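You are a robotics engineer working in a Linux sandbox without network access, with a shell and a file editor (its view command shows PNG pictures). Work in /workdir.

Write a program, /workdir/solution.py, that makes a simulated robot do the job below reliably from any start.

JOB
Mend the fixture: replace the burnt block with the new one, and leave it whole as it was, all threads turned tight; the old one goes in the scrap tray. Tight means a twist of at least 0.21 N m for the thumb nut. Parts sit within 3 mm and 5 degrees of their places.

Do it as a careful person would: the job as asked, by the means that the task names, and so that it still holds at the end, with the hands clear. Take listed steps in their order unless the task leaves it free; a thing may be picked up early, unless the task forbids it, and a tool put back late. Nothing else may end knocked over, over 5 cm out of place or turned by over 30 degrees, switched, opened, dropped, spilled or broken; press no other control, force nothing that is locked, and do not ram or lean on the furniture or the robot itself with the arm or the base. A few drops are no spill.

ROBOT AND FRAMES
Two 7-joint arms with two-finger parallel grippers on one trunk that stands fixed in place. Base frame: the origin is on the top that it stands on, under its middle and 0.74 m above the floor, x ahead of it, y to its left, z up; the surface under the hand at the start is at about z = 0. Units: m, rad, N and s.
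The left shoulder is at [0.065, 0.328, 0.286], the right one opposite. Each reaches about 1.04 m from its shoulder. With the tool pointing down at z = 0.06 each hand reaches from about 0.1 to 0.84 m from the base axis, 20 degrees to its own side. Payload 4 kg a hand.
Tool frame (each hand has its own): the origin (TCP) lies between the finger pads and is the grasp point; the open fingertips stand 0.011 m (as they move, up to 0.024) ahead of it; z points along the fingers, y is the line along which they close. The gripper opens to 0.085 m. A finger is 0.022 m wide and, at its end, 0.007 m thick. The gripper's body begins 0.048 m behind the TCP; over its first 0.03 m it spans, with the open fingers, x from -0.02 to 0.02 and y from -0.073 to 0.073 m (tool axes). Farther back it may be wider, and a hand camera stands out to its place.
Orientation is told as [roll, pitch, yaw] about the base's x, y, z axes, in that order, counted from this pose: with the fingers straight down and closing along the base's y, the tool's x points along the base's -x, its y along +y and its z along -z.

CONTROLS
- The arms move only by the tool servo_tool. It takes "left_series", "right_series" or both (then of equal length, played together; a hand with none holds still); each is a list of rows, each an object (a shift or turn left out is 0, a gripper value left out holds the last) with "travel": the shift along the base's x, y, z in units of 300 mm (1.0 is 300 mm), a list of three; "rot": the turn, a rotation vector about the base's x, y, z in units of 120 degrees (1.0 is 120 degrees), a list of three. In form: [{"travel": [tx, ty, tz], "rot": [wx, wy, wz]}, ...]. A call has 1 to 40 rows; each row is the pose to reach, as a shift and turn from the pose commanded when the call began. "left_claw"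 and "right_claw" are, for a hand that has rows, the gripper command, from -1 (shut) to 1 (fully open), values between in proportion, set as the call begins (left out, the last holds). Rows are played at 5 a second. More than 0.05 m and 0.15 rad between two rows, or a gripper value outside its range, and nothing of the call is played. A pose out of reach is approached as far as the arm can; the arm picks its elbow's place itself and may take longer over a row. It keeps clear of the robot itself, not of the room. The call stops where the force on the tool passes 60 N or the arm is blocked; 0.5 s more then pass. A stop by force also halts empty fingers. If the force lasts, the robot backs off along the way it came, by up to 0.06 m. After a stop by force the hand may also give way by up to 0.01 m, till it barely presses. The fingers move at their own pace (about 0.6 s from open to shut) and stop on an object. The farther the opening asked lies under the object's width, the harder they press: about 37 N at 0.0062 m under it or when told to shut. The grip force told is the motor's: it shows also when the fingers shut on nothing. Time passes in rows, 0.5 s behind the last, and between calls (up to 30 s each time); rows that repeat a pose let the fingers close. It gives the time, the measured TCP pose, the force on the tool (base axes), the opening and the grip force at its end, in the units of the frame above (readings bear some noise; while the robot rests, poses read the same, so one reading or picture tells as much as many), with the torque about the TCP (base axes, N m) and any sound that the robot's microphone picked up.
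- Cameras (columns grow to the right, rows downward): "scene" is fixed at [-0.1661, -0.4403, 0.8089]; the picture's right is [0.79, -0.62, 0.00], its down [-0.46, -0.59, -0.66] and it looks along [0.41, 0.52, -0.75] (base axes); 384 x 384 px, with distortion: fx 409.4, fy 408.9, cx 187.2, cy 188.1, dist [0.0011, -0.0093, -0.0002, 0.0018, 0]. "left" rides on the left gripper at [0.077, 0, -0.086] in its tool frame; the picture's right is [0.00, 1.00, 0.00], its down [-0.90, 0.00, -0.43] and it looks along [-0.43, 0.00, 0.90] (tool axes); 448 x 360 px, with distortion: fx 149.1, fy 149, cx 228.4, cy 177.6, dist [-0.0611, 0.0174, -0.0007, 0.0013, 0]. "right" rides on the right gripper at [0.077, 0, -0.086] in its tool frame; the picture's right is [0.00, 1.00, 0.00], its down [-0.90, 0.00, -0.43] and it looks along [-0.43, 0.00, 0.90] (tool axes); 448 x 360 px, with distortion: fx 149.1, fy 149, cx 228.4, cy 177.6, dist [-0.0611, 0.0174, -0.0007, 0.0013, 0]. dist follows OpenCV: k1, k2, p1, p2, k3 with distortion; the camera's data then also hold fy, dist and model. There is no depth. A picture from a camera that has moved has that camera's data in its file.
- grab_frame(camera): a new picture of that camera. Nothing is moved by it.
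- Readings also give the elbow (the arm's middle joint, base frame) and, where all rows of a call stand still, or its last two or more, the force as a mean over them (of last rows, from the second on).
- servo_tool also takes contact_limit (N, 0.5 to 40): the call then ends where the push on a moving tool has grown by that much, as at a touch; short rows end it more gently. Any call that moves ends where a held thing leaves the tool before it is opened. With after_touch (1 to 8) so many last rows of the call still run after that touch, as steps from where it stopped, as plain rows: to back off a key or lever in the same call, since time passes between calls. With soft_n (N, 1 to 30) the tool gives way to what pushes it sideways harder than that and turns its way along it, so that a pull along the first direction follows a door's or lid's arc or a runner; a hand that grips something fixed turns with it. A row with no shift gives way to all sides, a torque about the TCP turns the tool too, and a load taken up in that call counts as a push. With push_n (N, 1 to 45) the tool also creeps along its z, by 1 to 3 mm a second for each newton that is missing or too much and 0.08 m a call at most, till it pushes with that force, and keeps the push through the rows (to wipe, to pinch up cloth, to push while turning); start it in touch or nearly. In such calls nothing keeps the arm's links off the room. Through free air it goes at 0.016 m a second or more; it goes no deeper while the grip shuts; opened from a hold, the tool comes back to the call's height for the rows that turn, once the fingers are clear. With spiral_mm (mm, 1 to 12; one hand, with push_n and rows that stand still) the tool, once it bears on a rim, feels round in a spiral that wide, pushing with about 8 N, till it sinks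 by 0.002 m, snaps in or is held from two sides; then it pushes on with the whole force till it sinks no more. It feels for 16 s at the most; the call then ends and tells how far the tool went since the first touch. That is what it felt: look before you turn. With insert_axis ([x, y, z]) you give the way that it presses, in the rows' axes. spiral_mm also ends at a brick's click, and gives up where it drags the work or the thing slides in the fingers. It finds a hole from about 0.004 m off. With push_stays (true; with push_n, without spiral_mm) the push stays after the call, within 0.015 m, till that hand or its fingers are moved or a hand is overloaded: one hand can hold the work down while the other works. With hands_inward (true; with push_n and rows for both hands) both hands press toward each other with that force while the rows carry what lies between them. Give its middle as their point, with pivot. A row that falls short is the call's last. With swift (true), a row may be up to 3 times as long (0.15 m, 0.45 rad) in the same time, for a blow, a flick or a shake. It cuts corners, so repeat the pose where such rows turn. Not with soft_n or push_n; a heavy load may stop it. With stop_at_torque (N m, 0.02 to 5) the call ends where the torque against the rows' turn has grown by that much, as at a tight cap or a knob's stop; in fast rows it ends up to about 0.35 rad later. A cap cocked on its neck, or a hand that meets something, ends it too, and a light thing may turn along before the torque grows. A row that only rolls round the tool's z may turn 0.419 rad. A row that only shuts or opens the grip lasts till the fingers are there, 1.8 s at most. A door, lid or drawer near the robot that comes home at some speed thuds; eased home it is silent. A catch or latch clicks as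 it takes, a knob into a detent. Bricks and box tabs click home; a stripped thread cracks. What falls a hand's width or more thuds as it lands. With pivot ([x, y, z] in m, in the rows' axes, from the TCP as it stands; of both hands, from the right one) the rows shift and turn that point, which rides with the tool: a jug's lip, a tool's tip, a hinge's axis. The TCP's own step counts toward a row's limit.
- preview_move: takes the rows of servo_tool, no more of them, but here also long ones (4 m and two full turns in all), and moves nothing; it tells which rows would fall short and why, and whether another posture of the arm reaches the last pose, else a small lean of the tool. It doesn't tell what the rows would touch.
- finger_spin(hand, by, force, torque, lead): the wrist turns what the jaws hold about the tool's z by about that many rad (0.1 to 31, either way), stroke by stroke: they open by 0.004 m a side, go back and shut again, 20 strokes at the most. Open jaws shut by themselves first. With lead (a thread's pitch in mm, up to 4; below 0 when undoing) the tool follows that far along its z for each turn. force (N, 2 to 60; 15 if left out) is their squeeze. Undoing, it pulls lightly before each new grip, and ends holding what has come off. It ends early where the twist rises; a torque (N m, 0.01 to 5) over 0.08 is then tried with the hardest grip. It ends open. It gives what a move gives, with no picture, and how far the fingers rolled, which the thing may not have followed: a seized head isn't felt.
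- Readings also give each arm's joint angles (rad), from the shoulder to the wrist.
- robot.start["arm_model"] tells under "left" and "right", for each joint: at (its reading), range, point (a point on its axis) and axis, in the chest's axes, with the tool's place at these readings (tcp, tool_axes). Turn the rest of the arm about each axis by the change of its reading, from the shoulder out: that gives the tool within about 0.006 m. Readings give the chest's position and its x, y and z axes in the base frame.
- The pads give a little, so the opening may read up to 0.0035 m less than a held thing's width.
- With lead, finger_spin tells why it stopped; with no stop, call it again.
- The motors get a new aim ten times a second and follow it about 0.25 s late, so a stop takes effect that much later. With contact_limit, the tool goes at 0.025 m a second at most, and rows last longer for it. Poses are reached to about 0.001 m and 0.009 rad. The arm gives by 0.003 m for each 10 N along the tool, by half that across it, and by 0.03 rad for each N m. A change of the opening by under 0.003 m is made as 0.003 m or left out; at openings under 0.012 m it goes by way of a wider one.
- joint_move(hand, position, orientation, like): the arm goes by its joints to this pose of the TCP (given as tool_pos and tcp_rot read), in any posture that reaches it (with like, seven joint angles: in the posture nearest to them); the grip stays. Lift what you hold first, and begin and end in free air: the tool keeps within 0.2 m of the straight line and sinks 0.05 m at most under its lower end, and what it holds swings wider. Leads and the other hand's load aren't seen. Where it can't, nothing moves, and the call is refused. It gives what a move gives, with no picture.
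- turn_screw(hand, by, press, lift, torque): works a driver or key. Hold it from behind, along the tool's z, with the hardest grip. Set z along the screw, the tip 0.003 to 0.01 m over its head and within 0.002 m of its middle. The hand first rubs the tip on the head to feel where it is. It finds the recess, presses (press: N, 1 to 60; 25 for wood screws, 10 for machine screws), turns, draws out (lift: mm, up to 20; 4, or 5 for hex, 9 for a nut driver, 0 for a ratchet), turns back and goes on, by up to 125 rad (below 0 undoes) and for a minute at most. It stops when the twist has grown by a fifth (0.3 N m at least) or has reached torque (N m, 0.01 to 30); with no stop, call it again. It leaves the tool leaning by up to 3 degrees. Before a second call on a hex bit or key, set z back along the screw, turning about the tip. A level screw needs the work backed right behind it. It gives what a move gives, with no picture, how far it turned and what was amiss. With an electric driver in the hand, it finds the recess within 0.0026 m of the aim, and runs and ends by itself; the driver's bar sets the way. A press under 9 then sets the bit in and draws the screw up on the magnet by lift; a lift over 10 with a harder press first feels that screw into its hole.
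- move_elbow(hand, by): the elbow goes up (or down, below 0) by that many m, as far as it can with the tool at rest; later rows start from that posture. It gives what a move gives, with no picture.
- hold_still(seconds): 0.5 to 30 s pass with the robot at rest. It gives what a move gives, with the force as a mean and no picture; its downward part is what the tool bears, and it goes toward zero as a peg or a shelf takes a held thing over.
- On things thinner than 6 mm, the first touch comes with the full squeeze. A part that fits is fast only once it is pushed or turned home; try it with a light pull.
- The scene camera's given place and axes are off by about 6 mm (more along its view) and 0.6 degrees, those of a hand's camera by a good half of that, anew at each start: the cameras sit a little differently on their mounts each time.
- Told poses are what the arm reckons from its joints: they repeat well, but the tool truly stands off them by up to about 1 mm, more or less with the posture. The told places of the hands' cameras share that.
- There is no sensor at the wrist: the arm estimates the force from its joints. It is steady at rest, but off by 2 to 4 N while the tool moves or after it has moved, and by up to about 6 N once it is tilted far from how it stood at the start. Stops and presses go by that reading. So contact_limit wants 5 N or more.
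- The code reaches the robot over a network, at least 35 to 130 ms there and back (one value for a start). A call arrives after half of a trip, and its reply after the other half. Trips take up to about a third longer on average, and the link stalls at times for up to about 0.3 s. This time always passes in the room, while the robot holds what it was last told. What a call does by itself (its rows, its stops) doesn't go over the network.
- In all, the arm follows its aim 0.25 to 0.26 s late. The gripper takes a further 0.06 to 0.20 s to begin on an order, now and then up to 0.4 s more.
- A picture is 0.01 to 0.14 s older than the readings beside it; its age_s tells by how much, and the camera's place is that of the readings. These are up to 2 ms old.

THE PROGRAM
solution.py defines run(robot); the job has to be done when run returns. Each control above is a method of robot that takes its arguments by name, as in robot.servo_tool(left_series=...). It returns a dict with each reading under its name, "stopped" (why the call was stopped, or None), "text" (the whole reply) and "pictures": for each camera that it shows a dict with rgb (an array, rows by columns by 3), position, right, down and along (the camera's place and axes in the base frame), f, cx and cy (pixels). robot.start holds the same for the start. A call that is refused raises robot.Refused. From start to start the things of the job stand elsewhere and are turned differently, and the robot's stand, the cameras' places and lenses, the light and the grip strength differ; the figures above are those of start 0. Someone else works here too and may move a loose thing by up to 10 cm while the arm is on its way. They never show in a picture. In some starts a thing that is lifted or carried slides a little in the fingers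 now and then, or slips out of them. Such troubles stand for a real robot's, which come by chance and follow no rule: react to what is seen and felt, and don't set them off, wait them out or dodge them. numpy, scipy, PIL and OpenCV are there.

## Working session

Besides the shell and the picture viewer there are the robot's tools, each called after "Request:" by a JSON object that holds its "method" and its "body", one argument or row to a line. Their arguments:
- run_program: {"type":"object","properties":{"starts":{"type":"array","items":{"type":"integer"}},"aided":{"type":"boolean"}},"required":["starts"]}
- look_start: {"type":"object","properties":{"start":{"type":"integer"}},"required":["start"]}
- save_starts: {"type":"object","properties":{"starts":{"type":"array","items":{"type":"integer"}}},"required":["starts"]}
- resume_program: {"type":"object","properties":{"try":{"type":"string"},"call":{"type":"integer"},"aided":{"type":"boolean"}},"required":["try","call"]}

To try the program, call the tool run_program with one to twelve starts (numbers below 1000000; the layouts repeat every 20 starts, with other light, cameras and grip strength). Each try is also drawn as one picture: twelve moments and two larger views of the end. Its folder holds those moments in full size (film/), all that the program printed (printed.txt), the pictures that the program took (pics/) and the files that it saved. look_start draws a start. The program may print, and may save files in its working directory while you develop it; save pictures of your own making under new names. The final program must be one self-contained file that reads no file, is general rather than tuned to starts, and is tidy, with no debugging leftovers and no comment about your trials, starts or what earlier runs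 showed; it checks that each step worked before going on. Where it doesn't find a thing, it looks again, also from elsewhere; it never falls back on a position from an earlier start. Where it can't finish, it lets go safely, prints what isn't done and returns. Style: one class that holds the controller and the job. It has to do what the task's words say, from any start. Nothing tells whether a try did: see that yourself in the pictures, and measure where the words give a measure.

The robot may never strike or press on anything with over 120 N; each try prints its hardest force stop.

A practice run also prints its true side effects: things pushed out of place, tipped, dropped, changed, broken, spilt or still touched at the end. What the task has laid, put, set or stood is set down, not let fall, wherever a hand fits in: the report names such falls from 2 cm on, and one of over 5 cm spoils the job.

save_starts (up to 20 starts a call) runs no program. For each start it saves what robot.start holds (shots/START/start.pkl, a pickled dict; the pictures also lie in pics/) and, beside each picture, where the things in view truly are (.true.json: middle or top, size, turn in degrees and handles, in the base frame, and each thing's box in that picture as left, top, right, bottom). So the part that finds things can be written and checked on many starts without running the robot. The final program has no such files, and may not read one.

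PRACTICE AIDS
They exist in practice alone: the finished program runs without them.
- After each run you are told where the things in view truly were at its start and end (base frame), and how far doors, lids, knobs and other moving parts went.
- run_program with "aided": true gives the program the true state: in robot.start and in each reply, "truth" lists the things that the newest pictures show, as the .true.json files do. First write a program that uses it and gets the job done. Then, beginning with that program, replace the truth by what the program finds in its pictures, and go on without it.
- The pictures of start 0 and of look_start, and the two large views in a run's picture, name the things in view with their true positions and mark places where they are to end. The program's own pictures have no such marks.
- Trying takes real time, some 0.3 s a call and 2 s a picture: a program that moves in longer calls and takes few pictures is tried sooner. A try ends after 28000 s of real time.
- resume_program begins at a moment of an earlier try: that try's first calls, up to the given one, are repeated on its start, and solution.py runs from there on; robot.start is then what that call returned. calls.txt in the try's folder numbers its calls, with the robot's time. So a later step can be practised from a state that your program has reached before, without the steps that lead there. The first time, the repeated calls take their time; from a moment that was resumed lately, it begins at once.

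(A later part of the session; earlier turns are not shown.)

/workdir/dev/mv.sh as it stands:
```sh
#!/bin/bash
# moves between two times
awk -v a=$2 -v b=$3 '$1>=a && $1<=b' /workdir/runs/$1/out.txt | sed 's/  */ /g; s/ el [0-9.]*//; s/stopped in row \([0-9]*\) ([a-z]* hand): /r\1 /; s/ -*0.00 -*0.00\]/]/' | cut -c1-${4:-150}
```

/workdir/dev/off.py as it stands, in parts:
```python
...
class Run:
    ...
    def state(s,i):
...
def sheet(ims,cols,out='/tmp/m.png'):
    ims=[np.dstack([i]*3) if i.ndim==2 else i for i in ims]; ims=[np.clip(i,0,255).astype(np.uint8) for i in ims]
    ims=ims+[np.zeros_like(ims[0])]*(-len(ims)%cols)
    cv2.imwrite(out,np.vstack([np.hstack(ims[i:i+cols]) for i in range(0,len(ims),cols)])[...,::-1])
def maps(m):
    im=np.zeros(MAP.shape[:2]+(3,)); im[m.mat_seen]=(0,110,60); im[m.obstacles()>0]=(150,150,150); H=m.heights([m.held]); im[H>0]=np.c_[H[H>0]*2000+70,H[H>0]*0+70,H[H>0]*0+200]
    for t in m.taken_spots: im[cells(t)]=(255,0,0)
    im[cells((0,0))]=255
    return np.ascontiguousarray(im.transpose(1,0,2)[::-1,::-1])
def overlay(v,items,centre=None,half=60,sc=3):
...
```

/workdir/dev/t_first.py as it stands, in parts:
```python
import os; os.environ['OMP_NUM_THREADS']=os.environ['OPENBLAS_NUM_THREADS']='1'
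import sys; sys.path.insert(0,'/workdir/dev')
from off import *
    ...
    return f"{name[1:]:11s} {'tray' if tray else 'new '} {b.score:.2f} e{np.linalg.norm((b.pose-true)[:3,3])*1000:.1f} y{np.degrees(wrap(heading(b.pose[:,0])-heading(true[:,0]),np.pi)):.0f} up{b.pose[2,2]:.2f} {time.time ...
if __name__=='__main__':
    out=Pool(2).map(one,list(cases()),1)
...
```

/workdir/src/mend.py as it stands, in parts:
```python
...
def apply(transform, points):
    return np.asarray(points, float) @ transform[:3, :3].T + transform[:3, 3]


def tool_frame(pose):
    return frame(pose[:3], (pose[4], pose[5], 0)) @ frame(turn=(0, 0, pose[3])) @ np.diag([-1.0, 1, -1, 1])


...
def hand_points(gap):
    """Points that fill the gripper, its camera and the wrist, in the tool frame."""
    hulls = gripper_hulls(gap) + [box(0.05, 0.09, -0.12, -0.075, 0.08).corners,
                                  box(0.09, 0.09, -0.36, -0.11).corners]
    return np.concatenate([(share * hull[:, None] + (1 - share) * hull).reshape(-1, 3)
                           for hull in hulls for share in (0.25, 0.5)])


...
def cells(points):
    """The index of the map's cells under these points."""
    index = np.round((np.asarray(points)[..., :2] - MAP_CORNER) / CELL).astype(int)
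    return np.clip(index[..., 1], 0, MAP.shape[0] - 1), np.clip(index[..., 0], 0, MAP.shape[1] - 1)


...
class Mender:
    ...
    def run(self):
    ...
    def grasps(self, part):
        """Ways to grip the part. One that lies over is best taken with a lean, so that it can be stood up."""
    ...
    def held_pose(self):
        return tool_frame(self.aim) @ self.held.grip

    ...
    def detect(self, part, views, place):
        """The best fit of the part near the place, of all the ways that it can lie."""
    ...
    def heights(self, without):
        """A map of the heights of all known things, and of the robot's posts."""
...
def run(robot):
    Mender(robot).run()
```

```bash
cd /workdir; dev/mv.sh 027_start0 335 440 175 | grep -v "LOOK\|> find\|> pick"| cut -c1-175 | awk 'NR<4 || NR>30' ; echo; dev/mv.sh 027_start1 785 833 175 | grep -v "LOOK\|> find\|> pick"
```

```text
 335.1 . 9 to [315.0 90.0 145.0] [-3.49] err [-0.1 0.1 0.4] [-2 4 2] F [-0 -2 -0] gap [22.8] q [1.6 0.7 0.9 1.6 -0.6 1.1 -0.8] 
 335.1 DETECT thumb nut 0.65 place [315.0 90.0 20.0] at [323.0 95.4 11.7] up [-0.15 -0.14 -0.98] E [-0.3 -0.9 -0.1] yaw -0.0 tilt 12/165
 335.1 > grasp thumb nut
 383.4 . 1 to [217.7 -80.5 26.9] [-0.85] err [-0.2 -0.1 0.8] [-3 0 -4] F [1 -2 0] gap [15.2] q [1.1 0.6 0.2 2.4 -0.4 0.2 1.7] 
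 383.4 NOT SQUARE thumb nut width 0.015 up in tool [0.00 -1.00 -0.00] at [-0.1 7.5 12.5]
 388.9 . 13 to [217.7 -80.5 145.0] [-0.85] err [0.1 -0.4 0.4] [-3 0 -4] F [1 -2 -1] gap [15.2] q [1.4 0.2 0.4 2.2 -0.1 0.7 1.4] 
 388.9 > lay_aside thumb nut
 393.8 . 21 to [227.6 -87.5 145.0] [-2.35 0.72 0.72] err [0.2 -0.2 0.3] [-1 3 -2] F [-1 -1 3] gap [15.2] q [0.5 0.7 0.5 2.2 -1.0 1.5 1.5] 
 393.8 > spot_is_free thumb nut
 393.8 > set_down thumb nut
 395.1 . 3 to [227.6 -87.5 82.9] [-2.35 0.72 0.72] err [-0.2 -0.3 -0.2] [-1 2 -3] F [0 -1 4] gap [15.2] q [0.5 0.9 0.4 2.2 -1.0 1.4 1.7] 
 397.5 . 8 to [227.6 -87.5 42.9] [-2.35 0.72 0.72] err [0.3 0.2 -0.1] [-1 3 -2] F [-1 -1 4] gap [14.7] q [0.5 1.0 0.4 2.1 -1.1 1.3 1.8] 
 399.3 . 6 to [227.6 -87.5 29.9] [-2.35 0.72 0.72] err [0.1 0.1 0.8] [-1 3 -2] F [0 -3 4] gap [14.7] q [0.5 1.1 0.4 2.1 -1.1 1.3 1.8] 
 400.3 . 2 to [227.6 -87.5 26.9] [-2.35 0.72 0.72] err [-0.2 -0.2 0.6] [-1 3 -2] F [1 -2 4] gap [14.7] q [0.5 1.1 0.4 2.1 -1.1 1.3 1.8] 
 401.5 . 3 to [227.6 -87.5 20.9] [-2.35 0.72 0.72] err [-0.3 -0.4 5.0] [-1 3 -2] F [1 -2 6] gap [14.7] q [0.5 1.1 0.4 2.1 -1.1 1.3 1.8] STOP r3 the force on the tool changed b
 402.5 . 2 to [227.3 -87.9 23.5] [-2.35 0.72 0.72] err [0.1 0.0 2.3] [1 1 2] F [1 -2 10] gap [14.7] q [0.5 1.1 0.4 2.1 -1.1 1.3 1.8] 
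 403.8 . 1 to [227.3 -87.9 25.3] [-2.35 0.72 0.72] err [-1.3 1.2 2.5] [2 2 5] F [-3 -1 12] gap [28.1] q [0.5 1.1 0.4 2.1 -1.1 1.3 1.8] 
 405.6 . 6 to [248.4 -109.0 43.6] [-2.35 0.72 0.72] err [-0.1 -0.3 -0.3] [0 1 1] F [-1 -1 3] gap [28.3] q [0.4 1.0 0.4 2.1 -1.0 1.4 1.7] 
 407.2 . 5 to [248.4 -109.0 145.0] [-2.35 0.72 0.72] err [-0.1 0.1 -0.2] [0 -1 1] F [-1 -2 4] gap [28.3] q [0.5 0.8 0.5 2.1 -0.9 1.5 1.5] 
 409.6 . 9 to [248.4 -109.0 145.0] [-2.35] err [-0.1 0.4 0.0] [-1 -1 1] F [-1 -1 0] gap [28.3] q [1.7 0.3 1.0 2.3 -0.4 0.8 0.4] 
 411.4 . 5 to [220.0 -80.0 145.0] [-2.22] err [-0.7 -0.0 -0.5] [-6 -4 1] F [1 -2 1] gap [28.3] q [1.8 0.3 1.0 2.2 -0.4 0.8 0.4] 
 411.4 fit thumb nut 0.31 at [222.1 -83.2 -0.0] moved [2.1 -3.2 -0.0] E [5.1 -3.2 -6.5] yaw -0.0 tilt 0/90
 411.4 > search thumb nut
 415.1 . 13 to [217.5 -80.0 145.0] [-0.61] err [-0.2 -0.0 0.1] [-2 2 -1] F [0 -2 0] gap [28.3] q [1.5 0.2 0.6 2.2 -0.2 0.7 1.8] 
 418.7 . 9 to [217.5 -80.0 145.0] [-3.81] err [0.2 -0.3 -0.4] [-3 4 -0] F [0 -2 -0] gap [28.3] q [2.1 0.7 1.6 2.3 -0.8 1.1 -0.6] 
 418.7 DETECT thumb nut 0.67 place [217.5 -80.0 20.0] at [217.1 -80.5 14.2] up [-0.74 0.67 -0.05] E [-1.6 1.0 0.1] yaw 0.0 tilt 87/90
 418.7 > grasp thumb nut
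 428.6 . 25 to [214.3 -78.0 145.0] [-0.73 -0.17 -0.19] err [-0.0 0.2 -0.5] [0 -6 -1] F [1 -2 0] gap [44.4] q [1.9 0.4 0.9 2.2 -0.0 0.8 1.3] 
 429.8 . 3 to [214.3 -78.0 67.5] [-0.73 -0.17 -0.19] err [-0.3 0.1 -0.1] [0 -6 -1] F [0 -2 -1] gap [44.4] q [1.8 0.6 0.7 2.3 -0.2 0.5 1.5] 
 429.8 fit thumb nut 0.43 at [222.7 -85.0 14.5] moved [0.0 0.5 -0.0] E [-1.5 1.6 0.1] yaw 0.0 tilt 87/90
 429.8 < grasp FALSE
 429.8 < pick FALSE
 431.3 . 4 to [214.3 -78.0 145.0] [-0.73 -0.17 -0.19] err [0.1 0.0 0.1] [-1 -2 0] F [1 -1 -2] gap [44.4] q [1.9 0.4 0.9 2.2 -0.1 0.8 1.4] 
 432.5 . 3 to [214.3 -78.0 145.0] [-0.73] err [0.4 0.1 0.2] [3 0 -0] F [0 -1 0] gap [44.4] q [1.6 0.3 0.8 2.2 -0.3 0.7 1.7] 
 432.5 fit thumb nut 0.62 at [222.4 -85.8 14.5] moved [-0.3 -0.2 -0.0] E [-1.7 1.0 0.1] yaw 0.0 tilt 87/90
 432.5 > grasp thumb nut
 434.3 . 5 to [214.3 -78.0 145.0] [-0.76 -0.17 -0.18] err [-0.3 0.0 0.1] [-3 -3 2] F [1 -1 -0] gap [44.4] q [1.9 0.4 0.9 2.2 -0.1 0.8 1.3] 
 435.5 . 3 to [214.3 -78.0 67.5] [-0.76 -0.17 -0.18] err [0.0 0.4 0.0] [-3 -6 2] F [-0 -1 -1] gap [44.4] q [1.7 0.6 0.7 2.3 -0.2 0.5 1.4] 
 435.5 fit thumb nut 0.43 at [222.5 -85.2 14.5] moved [0.1 0.5 -0.0] E [-1.6 1.4 0.0] yaw 0.0 tilt 87/90
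 435.5 < grasp FALSE
 435.5 < pick FALSE
 437.0 . 4 to [214.3 -78.0 145.0] [-0.76 -0.17 -0.18] err [-0.4 0.0 -0.2] [-4 -3 3] F [0 -2 -2] gap [44.4] q [1.9 0.4 0.8 2.2 -0.0 0.8 1.3] 
 438.2 . 3 to [214.3 -78.0 145.0] [-0.76] err [0.4 0.4 0.1] [-0 0 -0] F [-0 -2 0] gap [44.4] q [1.6 0.3 0.7 2.2 -0.3 0.7 1.7] 
 438.2 fit thumb nut 0.59 at [222.3 -85.9 14.5] moved [-0.1 -0.1 -0.0] E [-1.7 0.9 0.1] yaw 0.0 tilt 87/90
 438.2 > grasp thumb nut
 440.0 . 5 to [214.2 -78.1 145.0] [-0.76 -0.17 -0.18] err [-0.0 0.7 0.5] [-1 -2 -2] F [0 -1 -0] gap [44.4] q [1.9 0.4 0.8 2.2 -0.0 0.8 1.3] 

 785.1 . 13 to [197.5 320.0 145.0] [-3.94] err [0.3 -0.2 0.1] [-7 -1 1] F [-4 2 3] gap [22.8] q [1.6 1.1 0.7 0.8 -0.6 1.5 -1.9] 
 785.1 DETECT thumb nut 0.00 place [197.5 320.0 20.0] at [192.7 312.3 15.2] up [1.00 -0.08 -0.00] E [23.0 242.1 7.2] yaw 0.0 tilt 90/0
 785.1 > overview 
 789.9 . 23 to [240.0 100.0 320.0] [-1.96] err [-42.1 219.5 -27.2] [-1989 1 1] F [-1 1 2] gap [22.8] q [1.4 1.1 0.7 0.0 -0.7 2.0 -2.2] STOP None ['right hand out of reach, app
 789.9 > overview 
 791.0 . 20 to [300.0 -80.0 320.0] [-1.73] err [-101.8 399.1 -25.2] [-2219 4 1] F [-2 1 0] gap [22.8] q [1.4 1.1 0.7 0.0 -0.7 2.0 -2.2] STOP None ['right hand out of reach, ap
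 791.0 > overview 
 795.4 . 16 to [400.0 -100.0 320.0] [-3.14] err [-203.0 417.4 -10.5] [-804 19 -5] F [-4 -1 2] gap [22.8] q [1.4 1.1 0.8 0.0 -0.8 2.0 -2.2] STOP None ['right hand out of reach,
 795.4 > overview 
 799.6 . 12 to [300.0 -0.0 320.0] [-4.39] err [-95.0 314.7 -1.1] [444 32 -6] F [-2 2 1] gap [22.8] q [1.4 1.1 0.9 0.0 -0.9 2.0 -2.1] STOP None ['right hand out of reach, appro
 799.6 > overview 
 803.6 . 35 to [240.0 200.0 320.0] [0.11] err [-2.5 109.3 -0.7] [-4058 42 -9] F [-2 2 -0] gap [22.8] q [1.3 1.1 1.1 0.0 -1.1 2.0 -2.1] STOP None ['right hand out of reach, app
 808.0 . 14 to [300.0 45.0 145.0] [-3.46] err [0.6 -0.3 -0.3] [5 1 4] F [-1 1 0] gap [22.8] q [1.7 0.8 1.2 1.8 -0.8 1.2 -0.6] 
 809.9 . 5 to [300.0 45.0 145.0] [-4.28] err [0.5 -0.1 -0.3] [1 2 1] F [-3 -0 2] gap [22.8] q [1.8 0.9 1.4 1.8 -0.9 1.3 -1.3] 
 813.2 . 9 to [300.0 45.0 145.0] [-1.08] err [0.4 -0.3 -0.1] [2 2 3] F [-0 2 0] gap [22.8] q [0.4 0.7 -1.0 1.7 0.7 1.1 0.5] 
 813.2 DETECT thumb nut 0.83 place [300.0 45.0 20.0] at [301.3 39.5 7.5] up [0.00 -0.00 1.00] E [0.3 0.5 -0.5] yaw 0.0 tilt 0/0
 813.2 > grasp thumb nut
 819.1 . 2 to [301.3 39.5 145.0] [-1.08] err [0.5 -0.2 0.1] [4 3 1] F [-1 1 1] gap [44.0] q [0.4 0.7 -1.0 1.7 0.7 1.0 0.5] 
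 820.3 . 3 to [301.3 39.5 55.5] [-1.08] err [0.0 0.1 0.5] [4 2 3] F [-2 3 1] gap [44.0] q [0.5 0.8 -0.8 1.8 0.8 0.8 0.4] 
 820.3 fit thumb nut 0.96 at [301.6 39.3 -0.0] moved [0.3 -0.2 -0.0] E [0.6 0.3 -0.5] yaw 0.0 tilt 0/0
 821.4 . 2 to [301.6 39.3 55.5] [-1.08] err [0.0 0.3 0.6] [4 3 1] F [-2 3 1] gap [44.0] q [0.5 0.8 -0.8 1.8 0.8 0.8 0.4] 
 823.4 . 6 to [301.6 39.3 25.5] [-1.08] err [0.9 -0.5 2.1] [1 2 -4] F [-2 -0 6] gap [44.0] q [0.5 0.9 -0.8 1.9 0.9 0.8 0.3] 
 824.2 . 1 to [301.6 39.3 25.5] [-1.08] err [0.9 -0.5 2.1] [1 2 -4] F [-2 -0 6] gap [44.0] q [0.5 0.9 -0.8 1.9 0.9 0.8 0.3] 
 824.2 < grasp FALSE
 824.2 < pick FALSE
 825.8 . 5 to [301.6 39.3 145.0] [-1.08] err [0.3 -0.4 0.9] [5 4 2] F [-3 1 1] gap [44.0] q [0.4 0.7 -1.0 1.7 0.7 1.0 0.5] 
 825.8 fit thumb nut 0.94 at [301.5 39.2 -0.0] moved [-0.1 -0.1 -0.0] E [0.5 0.2 -0.5] yaw 0.0 tilt 0/0
 825.8 > grasp thumb nut
 827.1 . 2 to [301.5 39.2 145.0] [-1.08] err [0.3 -0.2 0.5] [3 3 1] F [-3 1 1] gap [44.0] q [0.4 0.7 -1.0 1.7 0.7 1.0 0.5] 
 828.2 . 3 to [301.5 39.2 55.5] [-1.08] err [0.4 0.1 0.3] [4 3 4] F [-2 1 0] gap [44.0] q [0.5 0.8 -0.8 1.8 0.8 0.8 0.3] 
 828.2 fit thumb nut 0.97 at [301.5 39.4 -0.0] moved [0.0 0.2 -0.0] E [0.5 0.4 -0.5] yaw 0.0 tilt 0/0
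 829.4 . 2 to [301.5 39.4 55.5] [-1.08] err [0.6 -0.2 0.5] [4 4 2] F [-2 1 0] gap [44.0] q [0.5 0.8 -0.8 1.8 0.8 0.8 0.3] 
 831.4 . 6 to [301.5 39.4 25.5] [-1.08] err [0.5 0.1 2.2] [3 3 -1] F [-4 0 5] gap [44.0] q [0.5 0.9 -0.8 1.9 0.9 0.8 0.3] 
 832.2 . 1 to [301.5 39.4 25.5] [-1.08] err [0.5 0.1 2.2] [3 3 -1] F [-4 0 5] gap [44.0] q [0.5 0.9 -0.8 1.9 0.9 0.8 0.3] 
 832.2 < grasp FALSE
 832.2 < pick FALSE
```

```bash
cd /workdir/dev; cat > /tmp/t5.py <<'EOF'
import sys; sys.path.insert(0,'/workdir/dev')
from off import *
ims=[]
def add(run,times,part,half=50):
    R=Run(run)
    for t in times:
        i=min(range(len(R.L)),key=lambda i:abs(R.L[i]['time']-t)); m,v,l=R.state(i); p=m.parts[part]; pose=m.held_pose() if m.held is p else p.pose
        im=overlay(v,[(p.kind.solids,pose)],half=half,sc=150/half); cv2.putText(im,f"{run[-7:]} {l['time']:.0f}",(2,14),0,0.5,(255,255,0)); ims.append(im)
if __name__=='__main__':
    add('027_start0',[393.8,429.8,432.5],5); add('027_start1',[820.3],6,80); add('027_start13',[484,492,545,549.2],1,130)
    sheet(ims,4)
EOF
python /tmp/t5.py; ../dev/mv.sh 027_start13 476 556 150 | grep -v LOOK | cut -c1-150; ../dev/mv.sh 027_start0 335 384 140 | grep -v "LOOK\|> find\|> pick" | grep -v " \. " 
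```

```text
 476.9 . 1 to [209.0 77.5 145.0] [-1.76] err [0.7 0.6 -0.6] [4 -5 1] F [-0 -1 1] gap [64.0] q [0.8 0.6 -0.6 1.8 0.4 0.9 -0.2] 
 478.0 . 1 to [209.0 77.5 145.0] [-1.76] err [0.7 0.5 -0.6] [4 -5 1] F [-0 -1 1] gap [49.1] q [0.8 0.6 -0.6 1.8 0.4 0.9 -0.2] 
 478.0 SLIP nest plate at [209.0 77.5 145.0]
 480.4 . 9 to [370.1 -229.9 145.0] [-2.35] err [0.5 -0.3 -0.3] [1 3 0] F [1 -2 -1] gap [49.1] q [-0.1 0.3 -0.5 2.1 0.2 0.7 0.3] 
 480.4 > spot_is_free nest plate
 480.4 > set_down nest plate
 481.9 . 3 to [370.1 -229.9 71.0] [-2.35] err [0.1 0.3 -0.3] [3 1 1] F [2 -1 2] gap [49.1] q [0.0 0.5 -0.4 2.2 0.4 0.5 0.1] 
 484.4 . 8 to [370.1 -229.9 31.0] [-2.35] err [0.5 0.1 -0.3] [1 0 -0] F [0 -0 1] gap [49.1] q [0.1 0.6 -0.3 2.2 0.4 0.3 0.1] 
 486.0 . 5 to [370.1 -229.9 145.0] [-2.35] err [0.9 0.1 0.0] [3 1 -1] F [2 -1 0] gap [49.1] q [-0.1 0.3 -0.5 2.1 0.2 0.7 0.2] 
 486.0 > find nest plate
 486.0 fit nest plate 0.00 at [369.2 -229.4 0.0] moved [-0.8 0.6 0.0] E [191.2 -310.4 -14.0] yaw -10.7 tilt 0/4
 486.0 > search nest plate
 488.1 . 5 to [462.4 -109.9 145.0] [-2.68] err [0.6 -0.1 -0.3] [3 -2 4] F [1 -1 0] gap [49.1] q [0.3 0.6 -0.3 1.7 0.2 0.9 -0.2] 
 492.7 . 17 to [292.6 -109.9 145.0] [-0.81] err [0.4 -0.4 0.0] [-1 3 -7] F [2 0 0] gap [49.1] q [0.0 0.4 -0.9 2.1 0.5 0.8 1.0] 
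 496.1 . 9 to [292.6 -109.9 145.0] [-4.01] err [0.5 0.3 -0.1] [-6 0 -0] F [1 -1 0] gap [49.1] q [1.7 0.6 1.4 2.2 -0.8 1.0 -0.7] 
 496.1 DETECT nest plate 0.23 place [377.5 -25.0 20.0] at [381.9 -21.8 16.3] up [0.08 0.08 -0.99] E [203.9 -102.8 -2.7] yaw 38.0 tilt 7/4
 503.0 . 13 to [477.5 -600.0 145.0] [-3.78] err [-17.3 48.9 2.9] [-64 47 37] F [3 1 0] gap [49.1] q [0.1 0.7 1.1 1.7 -0.7 1.2 0.4] STOP r13 the arm wa
 505.4 . 14 to [477.5 -600.0 145.0] [-2.32] err [-29.0 60.9 4.5] [-969 33 9] F [1 -1 -0] gap [49.1] q [0.1 0.6 0.9 1.8 -0.6 1.1 0.9] STOP r7 the force
 509.6 . 22 to [477.5 -600.0 145.0] [-5.78] err [21.3 27.1 -2.4] [712 52 100] F [1 -2 -3] gap [49.1] q [0.1 1.0 1.3 1.5 -0.9 1.5 -0.7] STOP r17 the fo
 509.6 > overview 
 510.7 . 2 to [498.8 -572.9 145.0] [-5.07 0.05 0.10] err [1.0 -0.1 0.4] [-17 -3 -31] F [3 -0 -3] gap [49.1] q [0.1 1.0 1.3 1.5 -0.9 1.5 -0.7] 
 517.2 . 29 to [240.0 100.0 320.0] [-1.96] err [0.4 -0.5 0.9] [-17 1 33] F [1 -2 0] gap [49.1] q [1.7 0.5 0.9 1.4 -0.4 1.5 0.4] 
 521.5 . 16 to [-17.4 -217.6 200.0] [-1.67] err [0.6 -1.6 1.6] [-20 -5 33] F [2 -1 1] gap [49.1] q [2.3 -0.3 0.2 2.5 0.0 1.0 -0.7] 
 522.6 . 2 to [-17.4 -217.6 200.0] [-1.67] err [0.1 0.0 0.1] [-1 1 9] F [2 0 1] gap [49.1] q [2.3 -0.3 0.1 2.5 0.0 1.0 -0.8] 
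 522.6 preview right hand would fall short: row 4, 5, 6, 7, 8, 9 (row 4: the arm would meet the robot's body; short by 0.01 m and 0.14 rad; another po
 528.0 . 21 to [67.5 -182.5 200.0] [-4.01] err [-0.0 0.7 0.0] [-7 5 -3] F [1 -2 1] gap [49.1] q [1.6 -0.3 0.0 2.5 0.0 0.9 -2.4] 
 528.0 preview right hand would fall short: row 4, 5, 6, 7, 8, 9 (row 4: the arm would meet the robot's body; short by 0.038 m and 0.698 rad; another 
 536.5 . 25 to [152.4 -217.6 200.0] [-0.89] err [-0.1 0.7 -0.3] [-2 -6 8] F [0 -2 -0] gap [49.1] q [1.3 -0.3 0.3 2.5 0.1 1.0 1.2] 
 536.5 DETECT nest plate 0.00 place [67.5 -302.5 20.0] at [95.3 -222.0 6.0] up [-0.00 0.00 -1.00] E [-82.7 -303.0 -14.0] yaw 17.3 tilt 0/4
 543.0 . 11 to [157.5 50.0 145.0] [-1.24] err [0.0 0.3 0.1] [1 -5 6] F [1 -1 2] gap [49.1] q [1.4 0.4 0.1 1.9 -0.1 0.8 0.7] 
 545.5 . 5 to [157.5 50.0 145.0] [-2.84] err [0.3 0.6 0.1] [-3 10 6] F [0 -1 -0] gap [49.1] q [2.1 0.7 1.3 2.0 -0.8 1.1 -0.2] 
 549.2 . 9 to [157.5 50.0 145.0] [0.36] err [0.5 0.8 -0.2] [2 -9 -4] F [1 -1 0] gap [49.1] q [0.6 0.7 -1.1 1.9 0.7 1.0 1.5] 
 549.2 DETECT nest plate 0.70 place [157.5 50.0 20.0] at [178.9 81.3 16.3] up [-0.00 0.00 1.00] E [0.9 0.3 -1.7] yaw 0.7 tilt 0/4
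 549.2 > pick nest plate
 549.2 > grasp nest plate
 549.2 > withdraw 
 554.3 . 5 to [157.5 50.0 320.0] [0.36] err [-0.1 0.5 0.5] [-2 -9 -3] F [-0 0 1] gap [49.1] q [0.5 0.5 -1.3 1.5 0.5 1.5 1.7] 
 554.3 END real 635
 335.1 DETECT thumb nut 0.65 place [315.0 90.0 20.0] at [323.0 95.4 11.7] up [-0.15 -0.14 -0.98] E [-0.3 -0.9 -0.1] yaw -0.0 tilt 12/165
 335.1 > grasp thumb nut
 345.8 fit thumb nut 0.63 at [324.1 96.4 19.0] moved [-0.1 -0.0 -0.0] E [-0.5 -0.9 -0.1] yaw -0.0 tilt 12/165
 350.4 NOT SQUARE thumb nut width 0.03 up in tool [-0.89 -0.00 0.45] at [-0.5 0.0 16.2]
 355.8 > lay_aside thumb nut
 360.8 > spot_is_free thumb nut
 360.8 > set_down thumb nut
 374.1 fit thumb nut 0.61 at [224.0 -75.8 15.2] moved [-1.6 -0.8 -0.0] E [-2.4 -1.2 1.2] yaw -0.0 tilt 90/90
 374.1 > grasp thumb nut
 378.8 fit thumb nut 0.71 at [223.2 -75.5 15.2] moved [-0.8 0.3 0.0] E [-3.0 -1.1 1.2] yaw 0.0 tilt 90/90
 383.4 NOT SQUARE thumb nut width 0.015 up in tool [0.00 -1.00 -0.00] at [-0.1 7.5 12.5]/workdir/dev/off.py:33: RuntimeWarning: Mean of empty slice.
  if centre is None: centre=np.concatenate(pts).mean(0)
numpy/_core/_methods.py:136: RuntimeWarning: invalid value encountered in divide
  ret = um.true_divide(
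```

View /tmp/m.png

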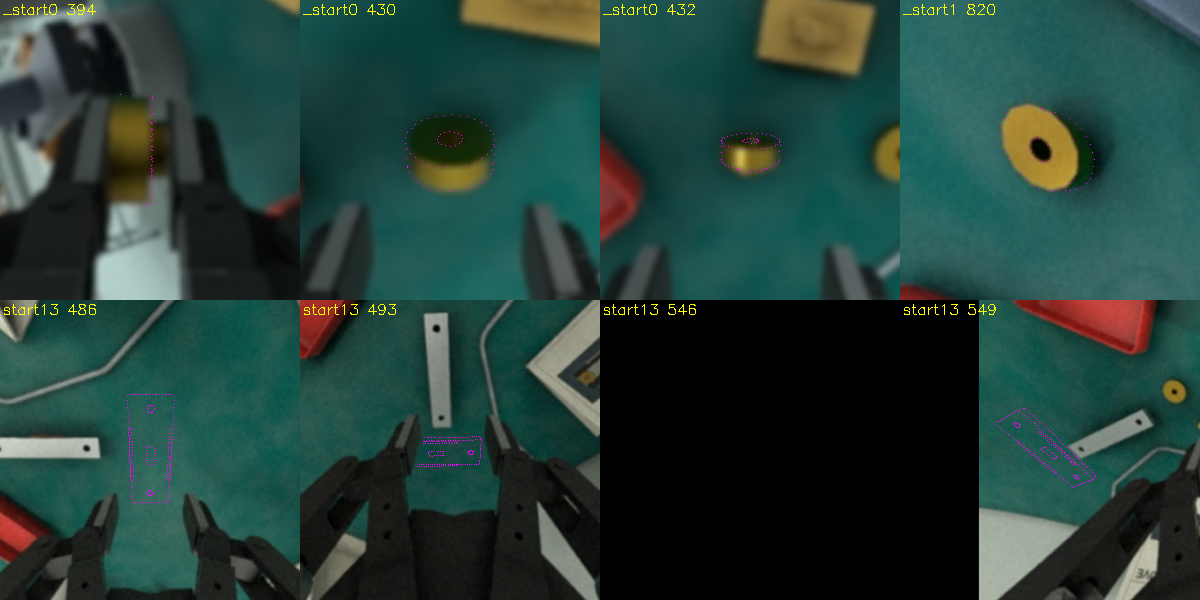

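```bash
cd /workdir/dev; cat > /tmp/t6.py <<'EOF'
import sys; sys.path.insert(0,'/workdir/dev')
from off import *
ims=[]
R=Run('027_start1'); i=[i for i,l in enumerate(R.L) if abs(l['time']-828.2)<0.2][0]; m,v,l=R.state(i); ims.append(v.image); print(l['aim'],m.fixture[:2,3])
R=Run('027_start13'); i=len(R.L)-2; m,v,l=R.state(i); ims.append(v.image)
views=[R.state(k)[1] for k in range(len(R.L)-3,len(R.L))]
m.plate.pose=m.detect(m.plate,views,np.array([0.1575,0.05,0.02])).pose
H=m.heights([m.plate]); n=0
for cost,pose,width in m.grasps(m.plate):
    if np.hypot(*pose[4:])<0.3:
        P=apply(tool_frame(pose),hand_points(width+0.014)); d=P[:,2]-H[cells(P)]; k=d.argmin(); print(round(cost,2),pose*[1000,1000,1000,1,1,1],width,round(d.min()*1000,1),P[k]*1000); n+=1
        if n>7: break
im=maps(m); ims.append(cv2.resize(im[110:290,60:284],(448,360),interpolation=0)); sheet(ims,3)
EOF
python /tmp/t6.py
```

```text
[ 0.3   0.04  0.06 -1.08 -0.    0.  ] [0.21 0.23]
0.0 [178.85  81.33  33.3    0.99  -0.    -0.  ] 0.056 -31.7 [153.61 121.24  56.78]
0.75 [178.85  81.33  36.3    0.99  -0.    -0.  ] 0.056 -28.7 [153.61 121.24  59.78]
1.4 [159.64  52.07  33.3    0.99  -0.    -0.  ] 0.056 -16.7 [ 64.36 -10.97 108.29]
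2.15 [159.64  52.07  36.3    0.99  -0.    -0.  ] 0.056 -13.7 [ 64.36 -10.97 111.29]
1.4 [198.07 110.58  33.29   0.99  -0.    -0.  ] 0.056 -70.7 [156.1  124.99  17.77]
2.15 [198.07 110.58  36.29   0.99  -0.    -0.  ] 0.056 -67.7 [156.09 124.99  20.77]
1.2 [177.34  79.02  35.42   0.99   0.21  -0.14] 0.056 -21.1 [ 70.61  -1.46 103.9 ]
1.95 [177.34  79.02  38.42   0.99   0.21  -0.14] 0.056 -18.1 [ 70.61  -1.46 106.9 ]
```

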